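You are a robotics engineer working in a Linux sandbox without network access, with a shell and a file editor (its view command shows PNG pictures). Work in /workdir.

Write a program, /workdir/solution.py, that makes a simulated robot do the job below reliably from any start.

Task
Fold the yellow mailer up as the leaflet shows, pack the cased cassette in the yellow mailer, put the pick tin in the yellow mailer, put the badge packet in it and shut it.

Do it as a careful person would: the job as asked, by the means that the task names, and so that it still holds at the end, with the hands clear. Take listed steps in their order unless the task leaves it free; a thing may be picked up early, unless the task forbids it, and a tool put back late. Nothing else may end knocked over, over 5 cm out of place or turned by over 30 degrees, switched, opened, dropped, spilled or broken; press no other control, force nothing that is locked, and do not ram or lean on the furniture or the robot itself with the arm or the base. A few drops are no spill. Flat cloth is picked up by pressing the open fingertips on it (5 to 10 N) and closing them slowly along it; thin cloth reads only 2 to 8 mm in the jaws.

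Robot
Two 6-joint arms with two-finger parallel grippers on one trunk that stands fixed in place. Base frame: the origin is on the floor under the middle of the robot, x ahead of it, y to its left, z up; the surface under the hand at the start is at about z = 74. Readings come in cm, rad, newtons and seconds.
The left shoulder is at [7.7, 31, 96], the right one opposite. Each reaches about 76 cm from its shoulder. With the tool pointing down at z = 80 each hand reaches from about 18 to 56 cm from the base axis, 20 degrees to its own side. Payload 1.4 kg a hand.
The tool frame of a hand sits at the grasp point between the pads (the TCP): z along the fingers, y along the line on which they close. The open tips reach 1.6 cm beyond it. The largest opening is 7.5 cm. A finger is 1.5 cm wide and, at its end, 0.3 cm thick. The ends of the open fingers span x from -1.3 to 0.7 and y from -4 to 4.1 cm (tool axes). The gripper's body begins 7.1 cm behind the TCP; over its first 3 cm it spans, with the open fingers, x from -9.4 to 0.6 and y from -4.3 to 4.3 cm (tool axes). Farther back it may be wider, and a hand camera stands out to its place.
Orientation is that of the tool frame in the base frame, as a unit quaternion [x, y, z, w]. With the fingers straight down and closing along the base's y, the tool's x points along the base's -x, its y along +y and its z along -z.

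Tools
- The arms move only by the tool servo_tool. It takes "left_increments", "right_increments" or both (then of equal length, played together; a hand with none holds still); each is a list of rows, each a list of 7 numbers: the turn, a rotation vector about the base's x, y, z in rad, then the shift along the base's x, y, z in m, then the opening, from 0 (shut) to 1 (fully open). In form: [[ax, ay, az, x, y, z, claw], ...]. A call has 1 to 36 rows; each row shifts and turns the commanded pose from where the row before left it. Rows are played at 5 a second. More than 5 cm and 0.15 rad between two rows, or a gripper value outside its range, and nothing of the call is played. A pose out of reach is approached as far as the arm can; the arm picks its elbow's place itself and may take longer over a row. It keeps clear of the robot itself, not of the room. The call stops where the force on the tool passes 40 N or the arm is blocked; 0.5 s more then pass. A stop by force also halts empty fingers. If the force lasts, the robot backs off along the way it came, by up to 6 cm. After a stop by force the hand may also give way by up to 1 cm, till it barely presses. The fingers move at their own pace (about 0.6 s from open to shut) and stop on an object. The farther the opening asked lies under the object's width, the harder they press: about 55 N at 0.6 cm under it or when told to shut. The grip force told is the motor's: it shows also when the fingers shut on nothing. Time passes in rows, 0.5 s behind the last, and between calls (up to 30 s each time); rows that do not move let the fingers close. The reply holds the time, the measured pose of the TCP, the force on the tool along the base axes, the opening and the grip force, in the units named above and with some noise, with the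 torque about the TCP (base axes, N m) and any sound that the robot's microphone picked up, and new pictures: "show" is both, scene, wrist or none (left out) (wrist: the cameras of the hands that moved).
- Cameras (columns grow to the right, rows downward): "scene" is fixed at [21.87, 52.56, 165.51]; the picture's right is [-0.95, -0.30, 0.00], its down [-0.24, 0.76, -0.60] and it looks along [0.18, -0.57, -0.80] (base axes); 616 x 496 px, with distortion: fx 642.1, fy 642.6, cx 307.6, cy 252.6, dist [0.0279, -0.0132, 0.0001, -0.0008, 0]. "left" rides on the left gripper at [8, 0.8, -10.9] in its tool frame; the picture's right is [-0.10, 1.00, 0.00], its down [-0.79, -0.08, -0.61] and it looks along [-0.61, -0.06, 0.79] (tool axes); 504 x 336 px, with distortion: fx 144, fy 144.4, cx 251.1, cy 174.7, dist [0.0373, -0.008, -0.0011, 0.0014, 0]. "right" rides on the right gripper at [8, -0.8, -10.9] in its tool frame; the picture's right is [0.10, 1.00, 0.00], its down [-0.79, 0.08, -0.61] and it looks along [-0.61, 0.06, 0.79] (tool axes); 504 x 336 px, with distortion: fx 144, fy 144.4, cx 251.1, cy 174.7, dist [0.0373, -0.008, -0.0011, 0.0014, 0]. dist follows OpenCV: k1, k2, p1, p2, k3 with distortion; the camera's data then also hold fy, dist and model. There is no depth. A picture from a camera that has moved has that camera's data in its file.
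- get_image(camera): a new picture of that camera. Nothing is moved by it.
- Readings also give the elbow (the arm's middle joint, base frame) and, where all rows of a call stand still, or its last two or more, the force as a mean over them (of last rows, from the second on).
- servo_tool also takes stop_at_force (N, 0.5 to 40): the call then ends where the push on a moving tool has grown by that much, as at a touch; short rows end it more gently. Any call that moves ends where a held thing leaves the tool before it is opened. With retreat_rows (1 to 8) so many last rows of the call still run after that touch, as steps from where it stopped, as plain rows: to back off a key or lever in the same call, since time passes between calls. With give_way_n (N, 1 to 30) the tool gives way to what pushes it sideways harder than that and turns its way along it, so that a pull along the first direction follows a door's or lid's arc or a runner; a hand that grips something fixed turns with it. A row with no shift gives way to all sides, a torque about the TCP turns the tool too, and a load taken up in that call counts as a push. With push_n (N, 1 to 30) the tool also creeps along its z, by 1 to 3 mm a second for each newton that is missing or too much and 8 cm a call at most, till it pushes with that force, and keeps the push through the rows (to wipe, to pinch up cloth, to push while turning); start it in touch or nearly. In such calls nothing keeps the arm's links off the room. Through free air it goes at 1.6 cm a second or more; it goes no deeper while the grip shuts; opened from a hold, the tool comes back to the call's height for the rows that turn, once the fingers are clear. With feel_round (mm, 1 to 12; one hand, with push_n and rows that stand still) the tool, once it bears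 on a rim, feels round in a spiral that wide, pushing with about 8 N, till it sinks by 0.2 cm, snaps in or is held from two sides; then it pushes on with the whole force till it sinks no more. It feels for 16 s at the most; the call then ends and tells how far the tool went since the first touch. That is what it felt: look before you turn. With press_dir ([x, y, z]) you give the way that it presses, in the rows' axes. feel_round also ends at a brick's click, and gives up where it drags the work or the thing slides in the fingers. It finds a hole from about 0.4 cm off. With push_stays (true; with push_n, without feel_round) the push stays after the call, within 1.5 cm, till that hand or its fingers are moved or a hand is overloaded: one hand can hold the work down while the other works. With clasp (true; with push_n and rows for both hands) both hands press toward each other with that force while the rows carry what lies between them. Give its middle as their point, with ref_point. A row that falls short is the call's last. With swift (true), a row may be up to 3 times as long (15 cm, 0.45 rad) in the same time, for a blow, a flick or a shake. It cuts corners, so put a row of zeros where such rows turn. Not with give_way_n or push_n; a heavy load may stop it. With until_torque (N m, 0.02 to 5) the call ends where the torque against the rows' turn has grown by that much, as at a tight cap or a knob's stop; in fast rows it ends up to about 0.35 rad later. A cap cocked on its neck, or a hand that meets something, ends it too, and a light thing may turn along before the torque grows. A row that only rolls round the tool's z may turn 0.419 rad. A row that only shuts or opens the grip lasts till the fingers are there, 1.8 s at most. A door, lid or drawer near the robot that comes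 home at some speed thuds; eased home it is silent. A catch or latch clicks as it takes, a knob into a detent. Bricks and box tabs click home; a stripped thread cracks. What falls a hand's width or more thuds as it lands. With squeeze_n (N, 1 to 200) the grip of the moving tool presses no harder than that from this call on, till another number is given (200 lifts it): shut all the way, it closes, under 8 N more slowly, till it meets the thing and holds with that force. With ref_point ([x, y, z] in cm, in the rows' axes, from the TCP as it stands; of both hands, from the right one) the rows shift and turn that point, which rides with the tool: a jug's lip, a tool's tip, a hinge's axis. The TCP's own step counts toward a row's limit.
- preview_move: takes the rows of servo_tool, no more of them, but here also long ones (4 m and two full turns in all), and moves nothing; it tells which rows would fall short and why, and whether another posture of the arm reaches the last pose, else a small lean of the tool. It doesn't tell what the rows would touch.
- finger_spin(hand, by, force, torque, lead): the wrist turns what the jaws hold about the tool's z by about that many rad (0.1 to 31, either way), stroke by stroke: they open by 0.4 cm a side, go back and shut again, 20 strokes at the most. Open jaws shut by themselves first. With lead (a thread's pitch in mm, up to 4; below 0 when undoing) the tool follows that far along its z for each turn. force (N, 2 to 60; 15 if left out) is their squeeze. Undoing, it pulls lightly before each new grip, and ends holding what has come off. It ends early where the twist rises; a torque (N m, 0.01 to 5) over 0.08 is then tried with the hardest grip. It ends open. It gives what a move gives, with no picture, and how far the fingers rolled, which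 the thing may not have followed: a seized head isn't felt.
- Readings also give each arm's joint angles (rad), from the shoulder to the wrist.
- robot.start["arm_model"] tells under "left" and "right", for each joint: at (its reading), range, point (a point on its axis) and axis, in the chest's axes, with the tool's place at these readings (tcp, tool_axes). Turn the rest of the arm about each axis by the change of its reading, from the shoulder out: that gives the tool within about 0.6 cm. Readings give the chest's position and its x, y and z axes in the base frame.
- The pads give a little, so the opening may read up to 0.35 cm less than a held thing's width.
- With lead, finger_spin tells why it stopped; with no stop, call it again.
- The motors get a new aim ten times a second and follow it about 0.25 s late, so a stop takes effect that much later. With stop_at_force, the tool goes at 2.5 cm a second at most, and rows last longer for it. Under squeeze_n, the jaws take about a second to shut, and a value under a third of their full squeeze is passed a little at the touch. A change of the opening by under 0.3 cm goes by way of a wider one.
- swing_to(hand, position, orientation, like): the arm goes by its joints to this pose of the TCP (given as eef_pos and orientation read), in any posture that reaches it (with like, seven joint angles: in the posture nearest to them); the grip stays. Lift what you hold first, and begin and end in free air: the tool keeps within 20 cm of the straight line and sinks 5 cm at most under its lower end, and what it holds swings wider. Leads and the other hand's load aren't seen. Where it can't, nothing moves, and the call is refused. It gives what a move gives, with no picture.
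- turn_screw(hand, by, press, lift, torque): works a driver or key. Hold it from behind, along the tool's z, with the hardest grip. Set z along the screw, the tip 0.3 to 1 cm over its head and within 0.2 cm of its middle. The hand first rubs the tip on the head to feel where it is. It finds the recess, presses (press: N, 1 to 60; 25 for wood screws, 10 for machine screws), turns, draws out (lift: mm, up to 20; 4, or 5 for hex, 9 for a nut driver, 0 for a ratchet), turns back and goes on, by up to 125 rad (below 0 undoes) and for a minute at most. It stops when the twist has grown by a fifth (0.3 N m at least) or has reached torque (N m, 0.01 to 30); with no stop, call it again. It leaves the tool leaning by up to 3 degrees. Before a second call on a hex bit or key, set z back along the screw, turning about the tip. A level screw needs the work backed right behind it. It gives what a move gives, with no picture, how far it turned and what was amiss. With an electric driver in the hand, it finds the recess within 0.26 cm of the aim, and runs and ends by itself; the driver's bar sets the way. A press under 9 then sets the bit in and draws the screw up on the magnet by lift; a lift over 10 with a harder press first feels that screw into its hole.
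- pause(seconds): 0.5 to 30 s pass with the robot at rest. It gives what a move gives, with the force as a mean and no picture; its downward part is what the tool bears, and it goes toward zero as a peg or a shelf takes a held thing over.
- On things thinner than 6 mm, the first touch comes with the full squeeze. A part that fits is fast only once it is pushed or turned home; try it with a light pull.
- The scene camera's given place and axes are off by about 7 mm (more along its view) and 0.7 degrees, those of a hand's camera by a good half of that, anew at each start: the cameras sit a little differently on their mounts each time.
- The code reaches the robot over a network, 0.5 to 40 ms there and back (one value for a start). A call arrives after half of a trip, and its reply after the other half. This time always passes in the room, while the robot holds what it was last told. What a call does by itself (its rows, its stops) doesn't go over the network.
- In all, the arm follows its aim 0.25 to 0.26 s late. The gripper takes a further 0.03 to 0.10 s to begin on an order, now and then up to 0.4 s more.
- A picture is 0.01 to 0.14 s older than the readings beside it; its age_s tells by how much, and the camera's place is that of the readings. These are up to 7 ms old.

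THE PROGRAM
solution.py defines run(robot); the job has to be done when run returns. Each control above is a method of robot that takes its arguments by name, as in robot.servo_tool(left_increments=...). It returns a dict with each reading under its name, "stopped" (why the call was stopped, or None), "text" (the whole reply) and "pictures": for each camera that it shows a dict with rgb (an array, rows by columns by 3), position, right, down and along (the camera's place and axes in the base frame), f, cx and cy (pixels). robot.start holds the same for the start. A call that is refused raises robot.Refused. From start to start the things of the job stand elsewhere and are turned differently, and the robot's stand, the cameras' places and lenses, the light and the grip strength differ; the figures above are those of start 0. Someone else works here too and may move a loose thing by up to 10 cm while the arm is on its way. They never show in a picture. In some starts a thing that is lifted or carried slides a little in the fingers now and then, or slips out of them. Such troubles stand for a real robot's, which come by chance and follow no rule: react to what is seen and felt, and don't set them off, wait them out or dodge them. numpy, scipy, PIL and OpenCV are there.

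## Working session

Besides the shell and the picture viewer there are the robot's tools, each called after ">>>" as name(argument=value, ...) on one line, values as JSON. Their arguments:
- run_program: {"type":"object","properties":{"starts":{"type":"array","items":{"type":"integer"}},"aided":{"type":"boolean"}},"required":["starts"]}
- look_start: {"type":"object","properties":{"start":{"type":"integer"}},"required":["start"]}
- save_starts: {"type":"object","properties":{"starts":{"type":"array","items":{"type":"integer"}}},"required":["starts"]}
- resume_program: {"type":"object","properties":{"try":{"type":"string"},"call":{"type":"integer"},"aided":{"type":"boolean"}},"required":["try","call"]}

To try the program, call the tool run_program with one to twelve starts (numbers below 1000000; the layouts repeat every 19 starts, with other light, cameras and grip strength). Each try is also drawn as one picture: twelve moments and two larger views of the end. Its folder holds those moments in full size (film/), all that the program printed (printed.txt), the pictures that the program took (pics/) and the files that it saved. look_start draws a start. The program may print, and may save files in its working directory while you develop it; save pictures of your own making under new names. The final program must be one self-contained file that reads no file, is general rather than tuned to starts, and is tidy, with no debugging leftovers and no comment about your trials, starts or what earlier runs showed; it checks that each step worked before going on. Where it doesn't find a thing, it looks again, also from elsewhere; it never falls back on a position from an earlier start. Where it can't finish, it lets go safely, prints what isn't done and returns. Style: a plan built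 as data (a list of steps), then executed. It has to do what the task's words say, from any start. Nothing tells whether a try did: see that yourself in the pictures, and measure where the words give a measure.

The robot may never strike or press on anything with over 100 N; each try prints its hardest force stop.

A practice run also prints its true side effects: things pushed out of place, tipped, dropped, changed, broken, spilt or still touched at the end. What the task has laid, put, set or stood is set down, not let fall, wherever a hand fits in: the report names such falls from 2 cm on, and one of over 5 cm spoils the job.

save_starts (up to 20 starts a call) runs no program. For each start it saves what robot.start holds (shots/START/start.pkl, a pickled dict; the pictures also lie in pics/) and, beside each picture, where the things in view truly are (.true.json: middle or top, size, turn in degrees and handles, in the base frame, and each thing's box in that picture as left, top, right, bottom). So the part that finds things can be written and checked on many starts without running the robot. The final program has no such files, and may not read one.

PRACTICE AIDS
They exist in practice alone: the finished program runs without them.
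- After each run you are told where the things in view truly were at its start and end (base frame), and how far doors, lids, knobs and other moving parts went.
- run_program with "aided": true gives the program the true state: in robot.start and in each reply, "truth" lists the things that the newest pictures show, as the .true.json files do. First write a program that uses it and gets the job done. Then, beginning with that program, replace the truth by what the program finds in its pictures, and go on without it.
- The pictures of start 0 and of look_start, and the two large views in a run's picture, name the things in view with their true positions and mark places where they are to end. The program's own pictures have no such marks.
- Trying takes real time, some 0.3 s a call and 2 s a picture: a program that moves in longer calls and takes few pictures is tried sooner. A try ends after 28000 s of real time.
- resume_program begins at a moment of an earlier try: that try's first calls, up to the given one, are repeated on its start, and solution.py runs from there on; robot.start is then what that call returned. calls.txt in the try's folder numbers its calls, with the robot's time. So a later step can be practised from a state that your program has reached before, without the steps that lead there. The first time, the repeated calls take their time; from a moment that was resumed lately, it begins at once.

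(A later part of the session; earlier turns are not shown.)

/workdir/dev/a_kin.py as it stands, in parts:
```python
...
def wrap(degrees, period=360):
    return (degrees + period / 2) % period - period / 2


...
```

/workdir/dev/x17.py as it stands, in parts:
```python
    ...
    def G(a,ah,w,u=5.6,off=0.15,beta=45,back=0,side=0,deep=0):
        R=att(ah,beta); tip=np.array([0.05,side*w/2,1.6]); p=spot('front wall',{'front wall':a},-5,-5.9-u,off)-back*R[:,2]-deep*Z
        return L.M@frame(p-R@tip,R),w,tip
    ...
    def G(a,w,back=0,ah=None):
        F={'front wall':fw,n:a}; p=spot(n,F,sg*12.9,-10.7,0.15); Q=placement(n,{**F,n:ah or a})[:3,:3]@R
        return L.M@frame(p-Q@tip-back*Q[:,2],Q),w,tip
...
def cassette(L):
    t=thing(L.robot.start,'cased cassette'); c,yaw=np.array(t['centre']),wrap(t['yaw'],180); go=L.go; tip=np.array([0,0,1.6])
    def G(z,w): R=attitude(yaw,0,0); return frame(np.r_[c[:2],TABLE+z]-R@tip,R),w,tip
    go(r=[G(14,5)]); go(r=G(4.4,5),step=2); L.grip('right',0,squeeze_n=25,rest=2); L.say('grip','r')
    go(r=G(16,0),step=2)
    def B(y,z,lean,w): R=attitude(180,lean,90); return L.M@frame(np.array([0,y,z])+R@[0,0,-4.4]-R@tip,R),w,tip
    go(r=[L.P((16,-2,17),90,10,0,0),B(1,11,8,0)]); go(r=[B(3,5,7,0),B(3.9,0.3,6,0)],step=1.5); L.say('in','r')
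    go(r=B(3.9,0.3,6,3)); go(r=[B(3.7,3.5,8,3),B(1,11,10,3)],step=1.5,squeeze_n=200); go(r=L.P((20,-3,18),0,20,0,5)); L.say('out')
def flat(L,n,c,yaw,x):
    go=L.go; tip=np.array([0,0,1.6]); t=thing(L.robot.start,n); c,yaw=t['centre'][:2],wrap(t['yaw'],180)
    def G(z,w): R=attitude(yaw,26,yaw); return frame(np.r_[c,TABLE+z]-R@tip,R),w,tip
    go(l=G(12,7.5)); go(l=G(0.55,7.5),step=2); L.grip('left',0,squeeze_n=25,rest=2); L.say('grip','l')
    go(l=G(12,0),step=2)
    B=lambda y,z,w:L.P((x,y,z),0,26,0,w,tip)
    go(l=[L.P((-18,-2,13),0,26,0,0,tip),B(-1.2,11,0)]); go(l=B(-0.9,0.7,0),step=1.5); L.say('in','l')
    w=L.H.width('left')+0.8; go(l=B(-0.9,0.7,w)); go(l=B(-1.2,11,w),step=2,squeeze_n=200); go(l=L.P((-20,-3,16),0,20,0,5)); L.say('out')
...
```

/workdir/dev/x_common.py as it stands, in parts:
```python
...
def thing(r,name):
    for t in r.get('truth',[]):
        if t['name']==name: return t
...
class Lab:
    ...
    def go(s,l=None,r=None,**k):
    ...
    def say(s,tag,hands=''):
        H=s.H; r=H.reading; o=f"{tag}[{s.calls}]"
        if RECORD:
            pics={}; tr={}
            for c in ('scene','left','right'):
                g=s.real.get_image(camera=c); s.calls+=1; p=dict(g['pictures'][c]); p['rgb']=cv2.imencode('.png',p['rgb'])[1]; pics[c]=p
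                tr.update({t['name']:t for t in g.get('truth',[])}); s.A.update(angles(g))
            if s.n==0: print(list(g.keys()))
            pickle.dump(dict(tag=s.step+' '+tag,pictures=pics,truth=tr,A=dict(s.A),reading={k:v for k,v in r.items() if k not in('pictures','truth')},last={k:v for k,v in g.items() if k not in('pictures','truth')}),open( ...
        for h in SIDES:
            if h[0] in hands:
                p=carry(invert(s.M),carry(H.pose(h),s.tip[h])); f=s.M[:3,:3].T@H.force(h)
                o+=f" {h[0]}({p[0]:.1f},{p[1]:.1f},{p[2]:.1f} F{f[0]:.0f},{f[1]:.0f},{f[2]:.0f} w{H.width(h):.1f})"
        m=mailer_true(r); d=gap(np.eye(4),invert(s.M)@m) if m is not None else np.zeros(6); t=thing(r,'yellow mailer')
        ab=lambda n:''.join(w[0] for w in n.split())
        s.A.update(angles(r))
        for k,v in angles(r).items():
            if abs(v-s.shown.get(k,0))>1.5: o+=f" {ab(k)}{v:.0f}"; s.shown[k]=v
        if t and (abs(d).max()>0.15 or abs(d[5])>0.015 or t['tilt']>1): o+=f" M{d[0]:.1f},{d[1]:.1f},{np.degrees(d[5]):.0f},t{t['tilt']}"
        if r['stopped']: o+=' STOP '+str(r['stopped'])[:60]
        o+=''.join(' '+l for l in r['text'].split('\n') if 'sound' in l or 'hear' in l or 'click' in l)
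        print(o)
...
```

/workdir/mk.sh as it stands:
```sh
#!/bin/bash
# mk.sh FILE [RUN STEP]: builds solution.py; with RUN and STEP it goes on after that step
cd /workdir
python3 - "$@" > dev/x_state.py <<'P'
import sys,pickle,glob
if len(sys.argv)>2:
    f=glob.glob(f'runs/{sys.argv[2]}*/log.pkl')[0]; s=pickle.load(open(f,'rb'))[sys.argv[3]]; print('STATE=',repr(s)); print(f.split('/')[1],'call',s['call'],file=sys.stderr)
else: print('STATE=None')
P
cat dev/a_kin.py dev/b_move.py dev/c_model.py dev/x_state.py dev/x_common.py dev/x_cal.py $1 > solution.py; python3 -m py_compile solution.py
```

View /workdir/runs/064_start6/film.png

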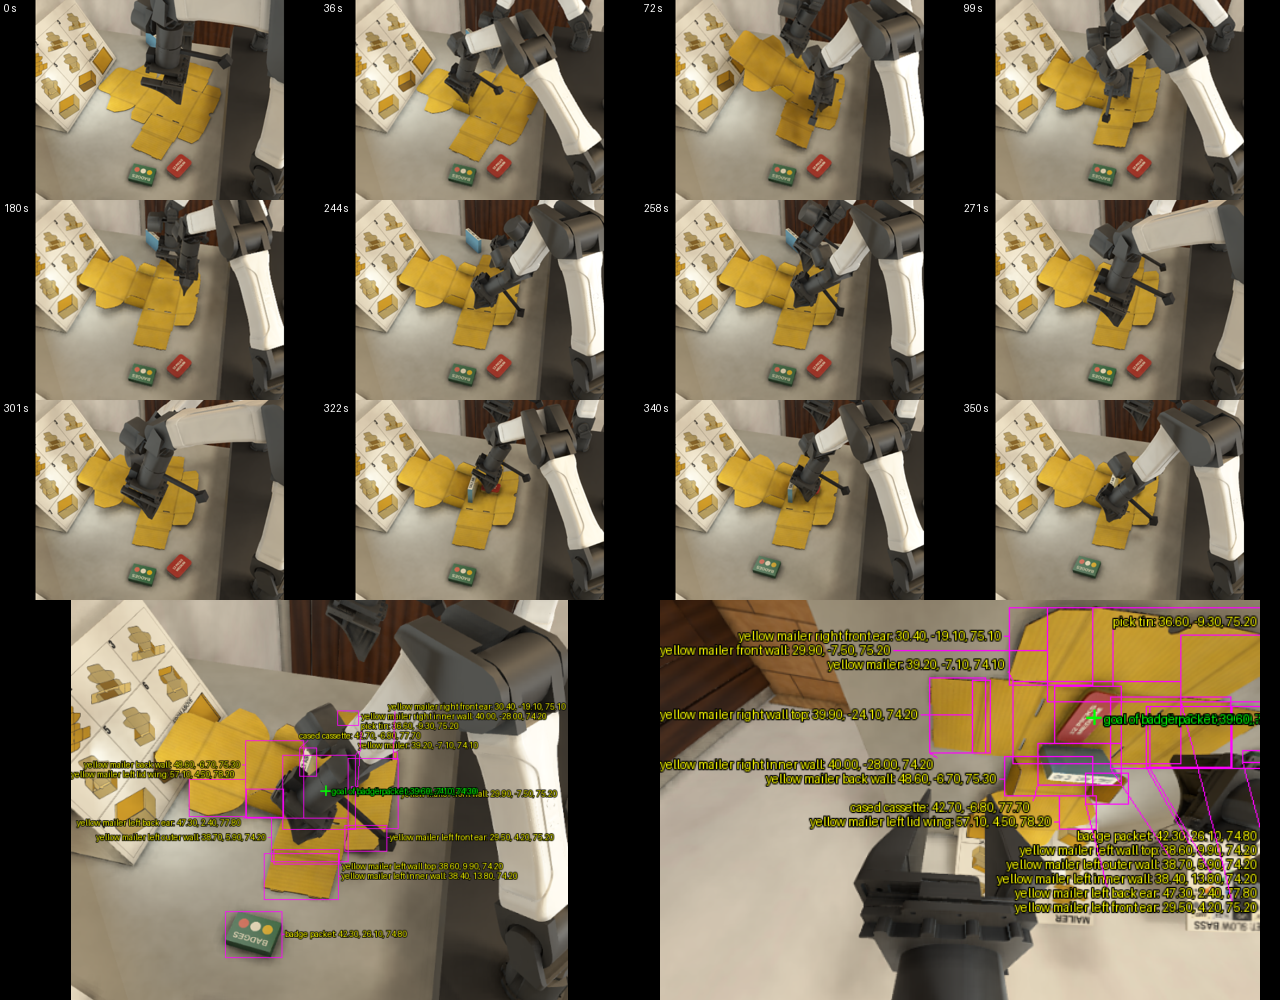

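```bash
cd /workdir && python3 - <<'P'
s=open('dev/x17.py').read()
s=s.replace("    go(l=G(12,7.5)); go(l=G(0.55,7.5),step=2)","    go(l=G(12,7.5),show='wrist'); L.say('over'); t=thing(L.H.reading,n); c,yaw=t['centre'][:2],wrap(t['yaw'],180); go(l=G(12,7.5)); go(l=G(0.55,7.5),step=2)")
s=s.replace("    go(r=[G(14,5)]); go(r=G(4.4,5),step=2)","    go(r=[G(14,5)],show='wrist'); L.say('over'); t=thing(L.H.reading,'cased cassette'); c,yaw=np.array(t['centre']),wrap(t['yaw'],180); go(r=[G(14,5)]); go(r=G(4.4,5),step=2)")
open('dev/x17.py','w').write(s)
P
./mk.sh dev/x17.py; rm -rf runs/064_start6/m*.pkl
```

```text
(no output)
```

>>> run_program(starts=[6], aided=true)

```text
start 6: the program ran to its end; ended at 467 s after 567 calls; force stops 1, the hardest at 40 N; side effects: none; picture: runs/065_start6/film.png
truly, at the start (base frame, cm): yellow mailer middle [32.6, -3.9, 74.1], turned -103.0 degrees; cased cassette middle [50.3, -36.3, 77.4], turned -44.0 degrees; yellow mailer inside top [33.0, -3.9, 74.3], turned -103.0 degrees; pick tin middle [27.3, 22.3, 74.8], turned -118.0 degrees; badge packet middle [37.1, 27.4, 74.8], turned -1.0 degrees; yellow mailer right outer wall middle [29.5, -16.5, 74.1], turned to -0.0 degrees (shut 90.0, open 0.0); yellow mailer right wall top middle [28.6, -20.4, 74.1], turned to 0.0 degrees (shut 90.0, open 0.0); yellow mailer right back ear middle [39.0, -17.4, 74.1], turned to 0.0 degrees (shut 90.0, open 0.0); yellow mailer right front ear middle [20.7, -13.0, 74.1], turned to -0.0 degrees (shut 90.0, open 0.0); yellow mailer left front ear middle [26.1, 9.7, 74.1], turned to -0.0 degrees (shut 90.0, open 0.0); yellow mailer left wall top middle [36.5, 12.7, 74.1], turned to 0.0 degrees (shut 90.0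, open 0.0); yellow mailer right inner wall middle [27.7, -24.2, 74.1], turned to 0.0 degrees (shut 90.0, open 0.0); yellow mailer left outer wall middle [35.6, 8.8, 74.1], turned to -0.0 degrees (shut 90.0, open 0.0); yellow mailer back wall middle [41.9, -6.1, 74.1], turned to -0.0 degrees (shut 90.0, open 0.0); yellow mailer left inner wall middle [37.4, 16.5, 74.1], turned to 0.0 degrees (shut 90.0, open 0.0); yellow mailer front wall middle [23.3, -1.6, 74.1], turned to -0.0 degrees (shut 90.0, open 0.0)
truly, at the end (base frame, cm): yellow mailer middle [39.3, -2.3, 74.1], turned -78.0 degrees; cased cassette middle [43.3, -2.6, 77.7], turned 102.0 degrees; yellow mailer inside top [39.7, -2.2, 74.3], turned -78.0 degrees; pick tin middle [38.2, -5.7, 75.1], turned -171.0 degrees; badge packet middle [37.8, 0.9, 75.1], turned 10.0 degrees; yellow mailer left lid wing middle [41.2, 8.3, 86.9], turned to 49.7 degrees (shut 90.0, open 0.0); yellow mailer left back ear middle [41.0, 7.3, 77.9], turned to 89.5 degrees (shut 90.0, open 0.0); yellow mailer left wall top middle [37.4, 6.5, 81.5], turned to 80.2 degrees (shut 90.0, open 0.0); yellow mailer left outer wall middle [37.4, 6.9, 77.8], turned to 89.7 degrees (shut 90.0, open 0.0); yellow mailer left inner wall middle [37.5, 6.2, 78.0], turned to 99.2 degrees (shut 90.0, open 0.0); yellow mailer right lid wing middle [45.2, -11.1, 86.9], turned to 52.2 degrees (shut 90.0, open 0.0); yellow mailer back wall middle [45.5, -1.0, 77.8], turned to 84.0 degrees (shut 90.0, open 0.0); yellow mailer lid middle [45.3, -1.0, 87.1], turned to 12.0 degrees (shut 90.0, open 0.0); yellow mailer right wall top middle [41.2, -11.1, 81.5], turned to 89.2 degrees (shut 90.0, open 0.0); yellow mailer left front ear middle [34.1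, 5.8, 77.8], turned to 89.5 degrees (shut 90.0, open 0.0); yellow mailer right front ear middle [37.8, -11.8, 77.8], turned to 89.5 degrees (shut 90.0, open 0.0)
truly, parts that move: yellow mailer right outer wall turns from 90 (shut) to 0 (open) degrees: -0 at the start, -0.3 to 90.4 on the way, 89.6 at the end; yellow mailer right wall top turns from 90 (shut) to 0 (open) degrees: 0 at the start, -0.1 to 99.2 on the way, 89.2 at the end; yellow mailer right back ear turns from 90 (shut) to 0 (open) degrees: 0 at the start, 0 to 172 on the way, 89.5 at the end; yellow mailer right front ear turns from 90 (shut) to 0 (open) degrees: -0 at the start, -23.7 to 162.5 on the way, 89.5 at the end; yellow mailer left front ear turns from 90 (shut) to 0 (open) degrees: -0 at the start, -23.7 to 164.8 on the way, 89.5 at the end; yellow mailer left wall top turns from 90 (shut) to 0 (open) degrees: 0 at the start, -0.3 to 99.3 on the way, 80.2 at the end; yellow mailer right inner wall turns from 90 (shut) to 0 (open) degrees: 0 at the start, -0.1 to 116.4 on the way, 90.2 at the end; yellow mailer left outer wall turns from 90 (shut) to 0 (open) degrees: -0 at the start, -0.2 to 90.4 on the way, 89.7 at the end
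.1,1,t0
# packet
over[384]
grip[390] l(-32.2,-5.0,0.3 F0,-1,-1 w4.9)
in[396] l(-3.5,-0.4,1.3 F-1,-1,1 w4.9) bw84 M-0.0,0.2,-1,t0
out[402] M-0.4,0.1,-2,t0
# crease
moved[408] l(-8.5,0.5,4.0 F-1,-1,0 w0.9) M0.6,-0.1,-1,t0
pinch[414] r(4.6,7.0,23.2 F1,-2,0 w0.2) tf8 l3
94[418] r(4.4,5.1,19.6 F3,-3,4 w0.2) l(-9.6,0.6,4.0 F-0,1,-1 w0.9) tf93 l-8 M-0.6,0.3,0,t0
off[423] tf47 l1 M-0.7,0.3,0,t0
free[428] M-0.7,0.3,0,t0
# wings
pinch[434] r(13.3,6.5,14.4 F1,-2,0 w0.2) l(-12.6,7.1,14.6 F-1,-10,-0 w0.2) llw10 rlw7 M-0.3,0.4,-2,t0
92[438] r(8.4,2.9,14.9 F2,0,-0 w0.2) l(-7.7,2.9,15.1 F-5,-7,-0 w0.2) llw87 rlw95 M0.8,0.5,3,t1
16[442] r(8.4,1.2,13.6 F-0,2,4 w0.2) l(-7.6,1.3,13.7 F2,2,1 w0.2) l15 M1.1,0.7,3,t1
32[446] r(8.5,-0.3,11.9 F0,1,5 w0.2) l(-7.6,-0.4,11.8 F0,-0,3 w0.2) l31 M1.0,0.7,3,t1
# tuck
left wing[451] r(18.8,-4.0,13.4 F-3,1,-3 w2.5) tf45 rlw84 M0.0,0.1,0,t2
on[456] r(2.7,-1.2,19.5 F-1,3,5 w0.0) M-0.2,0.0,0,t1
left wing[461] l(-17.9,-3.7,13.6 F4,2,-3 w2.5) tf51 l28 llw83 M-0.3,-0.1,0,t0
36[466] r(2.8,-1.6,18.4 F-5,9,4 w0.0) tf68 rlw82
40[470] r(2.6,-2.3,17.7 F0,3,3 w0.0) tf75
45[474] r(2.6,-3.0,16.9 F-2,4,3 w0.0) tf82
50[478] r(2.6,-3.8,16.0 F-4,4,4 w0.0) tf89
56[482] r(2.8,-5.0,14.4 F-0,1,3 w0.0) tf86 l20 rlw54 llw74
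62[486] r(2.8,-6.0,12.9 F-1,4,4 w0.0) tf81 rlw53 l17 llw70
70[490] r(2.7,-6.5,11.3 F1,0,2 w0.0) tf88
free[494] r(2.7,-6.5,22.6 F2,-2,-2 w0.0) tf49 llw50 l15
# press
behind[498] l(3.2,11.5,5.6 F4,8,-1 w5.5)
stop[502] l(3.0,8.2,5.1 F3,8,-1 w5.5) M0.6,-2.9,7,t0
over[0.25 0.33][506] r(0.8,-6.4,19.5 F1,-3,-1 w7.5) tf46 l8 M-0.5,-0.5,-3,t1
on[0.29 0.06][510] r(0.6,-6.1,16.2 F-0,-1,3 w7.5) tf41 M-0.5,-0.5,-3,t0
[ 0.23 -0.3 ][514] r(0.5,-6.0,14.5 F-1,-2,5 w7.5) tf51 M-0.5,-0.5,-3,t2
[ 1.06 -0.24][518] r(0.6,-6.7,12.2 F0,-6,4 w7.4) tf77 M-0.6,-0.5,-3,t4
[2.5  0.79][522] r(0.8,-6.8,9.7 F2,-11,0 w7.4) tf105 M-0.6,-0.1,0,t4
LAG right 5.5
[2.5  1.46][526] r(1.4,-6.8,9.8 F1,-12,-1 w7.4) tf107 M-0.2,0.6,5,t2
[2.5  1.38][530] r(1.3,-4.5,10.5 F-1,-3,2 w5.6) tf96 M-0.1,0.6,5,t2
[1.88 1.11][534] r(1.1,-3.3,9.8 F-1,-3,2 w5.3) tf93 M-0.1,0.6,5,t2
[0.68 0.59][538] r(0.7,-2.7,9.1 F0,1,-0 w5.2) l14 tf57 M-0.0,0.5,3,t0
[0.09 0.05][542] r(0.6,-0.4,11.3 F1,-2,-0 w6.0) M-0.0,0.5,3,t0
[ 0.11 -0.08][546] r(0.6,-0.4,10.2 F2,-4,-0 w7.5) tf54 M-0.0,0.4,3,t0
[ 0.02 -0.07][550] r(0.5,-0.5,8.5 F1,-2,-0 w7.5) M-0.0,0.4,3,t0
shut[-0.06 -0.21][554] r(0.6,-0.5,7.0 F-1,-1,3 w7.5) M-0.0,0.4,3,t0
free[558] r(0.8,-0.9,16.2 F-0,-2,-1 w7.5) tf34 l11 M-0.1,0.1,2,t0
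end[564] M-0.0,-0.1,3,t0
```

```bash
cd /workdir && grep -n -A40 "^# lseat" runs/065_start6/printed.txt | cut -c1-170 | head -48; ls runs/065_start6/m*.pkl | wc -l
```

```text
55:# lseat
56-shut[243] l(-7.5,1.6,4.1 F-3,-3,5 w1.2) liw110 lwt70 rbe94 M0.9,0.2,-1,t1
57-upright[247] l(-8.1,1.3,3.8 F2,0,2 w0.8) liw120 lwt60 M1.0,0.1,0,t0
58-light[251] l(-8.2,1.3,3.8 F3,1,2 w0.9) M1.0,0.1,0,t0
59-down[255] l(-8.2,1.9,1.1 F-0,-2,10 w0.9) liw98 lfe90 lwt82 M1.0,0.1,0,t0 heard: click, click
60-up[259] l(-8.5,0.5,2.1 F4,2,-2 w2.0)
61-# swap
62-hold[264] l(-9.2,2.4,3.9 F0,2,0 w0.9) rbe92 M-0.3,0.2,-1,t1
63-swap[269] rbe90 M-0.3,0.2,-1,t1
64-# rcurl
65-roll[273] l(-9.9,1.8,3.7 F2,0,-0 w0.9) M-0.5,-0.4,0,t6
66-lifted[278] r(20.1,0.8,5.1 F2,3,-4 w0.0) riw9 rwt9 row20 M-0.6,-0.1,0,t1
67-85[282] r(10.0,0.8,10.9 F3,2,0 w0.0) riw5 rwt6 row82 M-0.6,-0.1,0,t1
68-45[286] r(6.8,1.1,10.4 F4,1,2 w6.2) rwt28 riw13 row90 M-0.7,-0.0,1,t1
69-95[290] r(4.9,1.3,7.3 F1,-0,3 w6.4) rwt92 riw10 M-0.7,-0.0,1,t1
70-140[294] r(4.8,1.5,3.7 F2,-2,2 w5.6) riw42 rwt99 M-0.5,-0.0,0,t1
71-# laway
72-away[299] riw36
73-# rseat
74-shut[304] r(5.7,2.8,4.2 F1,-0,6 w0.9) riw113 rwt67 bw87 M-2.6,1.6,0,t2
75-upright[308] r(8.6,1.9,3.7 F-4,1,1 w0.8) riw116 rwt63 M-0.5,0.5,0,t2
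76-light[312] r(8.8,1.6,3.5 F-2,-1,1 w0.9) riw113 rwt67 M-0.3,0.4,0,t0
77-down[316] r(8.7,2.1,1.2 F2,-10,30 w1.0) riw90 rwt91 M-0.5,0.6,0,t0 heard: click, click
78-up[320] r(9.6,0.3,2.1 F-1,1,-1 w2.0) M1.1,0.0,-4,t0
79-# raway
80-away[325]
81-# centre
82-moved[331] l(-8.7,2.6,3.2 F3,1,1 w0.9) liw100 lwt80 M0.4,0.3,-1,t0
83-free[336]
84-# cassette
85-over[340]
86-grip[346] r(32.4,10.8,4.1 F-1,-1,0 w1.6)
87-in[352] r(0.7,3.1,4.6 F3,-4,0 w1.6) l-2 M-0.0,0.5,-2,t0
88-out[358] M-0.0,0.5,-3,t0
89-# tin
90-over[362]
91-grip[368] l(-25.9,-14.8,0.2 F0,0,3 w4.7)
92-in[374] l(3.0,-1.2,0.4 F-1,-0,2 w4.7)
93-out[380] M0.1,-0.1,1,t0
94-# packet
95-over[384]
115
```

```bash
cd /workdir && grep STOP runs/065_start6/printed.txt | cut -c1-200; cat > ds.py <<'P'
import pickle,glob,cv2,numpy as np
def moment(run,n):
    m=pickle.load(open(glob.glob(f'/workdir/runs/{run}*/m{n:03d}.pkl')[0],'rb'))
    for p in m['pictures'].values(): p['rgb']=cv2.imdecode(p['rgb'],1)
    return m
def sheet(out,ims,cols,sc=1):
    ims=[cv2.resize(i,None,fx=sc,fy=sc,interpolation=cv2.INTER_AREA if sc<1 else cv2.INTER_CUBIC) for i in ims]
    h=max(i.shape[0] for i in ims);w=max(i.shape[1] for i in ims)
    ims=[np.pad(i,((0,h-i.shape[0]),(0,w-i.shape[1]),(0,0))) for i in ims]
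    while len(ims)%cols: ims.append(np.zeros_like(ims[0]))
    cv2.imwrite(out,np.vstack([np.hstack(ims[k:k+cols]) for k in range(0,len(ims),cols)])[...,::-1])
def label(i,t):
    i=i.copy(); cv2.putText(i,t,(3,14),0,.5,(0,0,255),1); return i
P
python3 - <<'P'
from ds import *
print([(n,moment('065',n)['tag'][:14]) for n in range(115)])
m=moment('065',5); print(m['last'],list(m['reading']),m['truth']['yellow mailer'],m['truth']['yellow mailer lid'])
ims=[]
for n in (3,11,20,30,54,70,80,112):
    m=moment('065',n)
    ims+=[label(m['pictures'][c]['rgb'],f"{n} {m['tag'][:14]} {c}") for c in ('left','right')]
sheet('v/a.png',ims,4,0.85)
P
```

```text
[(0, 'ears start'), (1, 'ears hold'), (2, 'ears off'), (3, 'ears free'), (4, 'ears hold'), (5, 'ears off'), (6, 'ears off'), (7, 'ears free'), (8, 'walls pinch'), (9, 'walls moved'), (10, 'walls bw'), (11, 'walls rel'), (12, 'walls pinch'), (13, 'tilt hold'), (14, 'tilt tip'), (15, 'tilt down'), (16, 'shift pinch'), (17, 'shift moved'), (18, 'front pinch'), (19, 'front 126'), (20, 'front hold'), (21, 'front flat'), (22, 'front off'), (23, 'rfe hold'), (24, 'rfe pinch'), (25, 'rfe ear'), (26, 'rfe out'), (27, 'lfe hold'), (28, 'lfe pinch'), (29, 'lfe ear'), (30, 'lfe out'), (31, 'back hold'), (32, 'back pinch'), (33, 'back up'), (34, 'back rel'), (35, 'back pinch'), (36, 'back up'), (37, 'back free'), (38, 'lcurl roll'), (39, 'lcurl lifted'), (40, 'lcurl 85'), (41, 'lcurl 45'), (42, 'lcurl 95'), (43, 'lcurl 140'), (44, 'lseat shut'), (45, 'lseat upright'), (46, 'lseat light'), (47, 'lseat down'), (48, 'lseat up'), (49, 'swap hold'), (50, 'swap swap'), (51, 'rcurl roll'), (52, 'rcurl lifted'), (53, 'rcurl 85'), (54, 'rcurl 45'), (55, 'rcurl 95'), (56, 'rcurl 140'), (57, 'laway away'), (58, 'rseat shut'), (59, 'rseat upright'), (60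, 'rseat light'), (61, 'rseat down'), (62, 'rseat up'), (63, 'raway away'), (64, 'centre moved'), (65, 'centre free'), (66, 'cassette over'), (67, 'cassette grip'), (68, 'cassette in'), (69, 'cassette out'), (70, 'tin over'), (71, 'tin grip'), (72, 'tin in'), (73, 'tin out'), (74, 'packet over'), (75, 'packet grip'), (76, 'packet in'), (77, 'packet out'), (78, 'crease moved'), (79, 'crease pinch'), (80, 'crease 94'), (81, 'crease off'), (82, 'crease free'), (83, 'wings pinch'), (84, 'wings 92'), (85, 'wings 16'), (86, 'wings 32'), (87, 'tuck left wing'), (88, 'tuck on'), (89, 'tuck left wing'), (90, 'tuck 36'), (91, 'tuck 40'), (92, 'tuck 45'), (93, 'tuck 50'), (94, 'tuck 56'), (95, 'tuck 62'), (96, 'tuck 70'), (97, 'tuck free'), (98, 'press behind'), (99, 'press stop'), (100, 'press over[0.2'), (101, 'press on[0.29 '), (102, 'press [ 0.23 -'), (103, 'press [ 1.06 -'), (104, 'press [2.5  0.'), (105, 'press [2.5  1.'), (106, 'press [2.5  1.'), (107, 'press [1.88 1.'), (108, 'press [0.68 0.'), (109, 'press [0.09 0.'), (110, 'press [ 0.11 -'), (111, 'press [ 0.02 -'), (112, 'press shut[-0.'), (113, 'press free'), (114, 'press end')]
{'stopped': None, 'text': 'taken', 'taken': ''} ['stopped', 'text', 'time_s', 'left_eef_pos', 'left_orientation', 'left_force', 'left_moment', 'left_gripper_width', 'left_grasp_force', 'left_joint angles', 'left_elbow', 'right_eef_pos', 'right_orientation', 'right_force', 'right_moment', 'right_gripper_width', 'right_grasp_force', 'right_joint angles', 'right_elbow', "right joints allow a turn about the tool's z of", 'chest position', 'chest axes'] {'name': 'yellow mailer', 'centre': [33.0, -3.2, 74.2], 'size': [18.6, 11.8, 0.3], 'yaw': -104.0, 'tilt': 0, 'foot_top_z': [74.0, 74.3]} {'name': 'yellow mailer lid', 'centre': [51.4, -7.6, 74.2], 'moves':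 'turns', 'axis': [-0.24, -0.97, 0.0], 'pivot': [45.9, -6.3, 74.1], 'now': 0.1, 'shut_open': [90.0, 0.0]}
```

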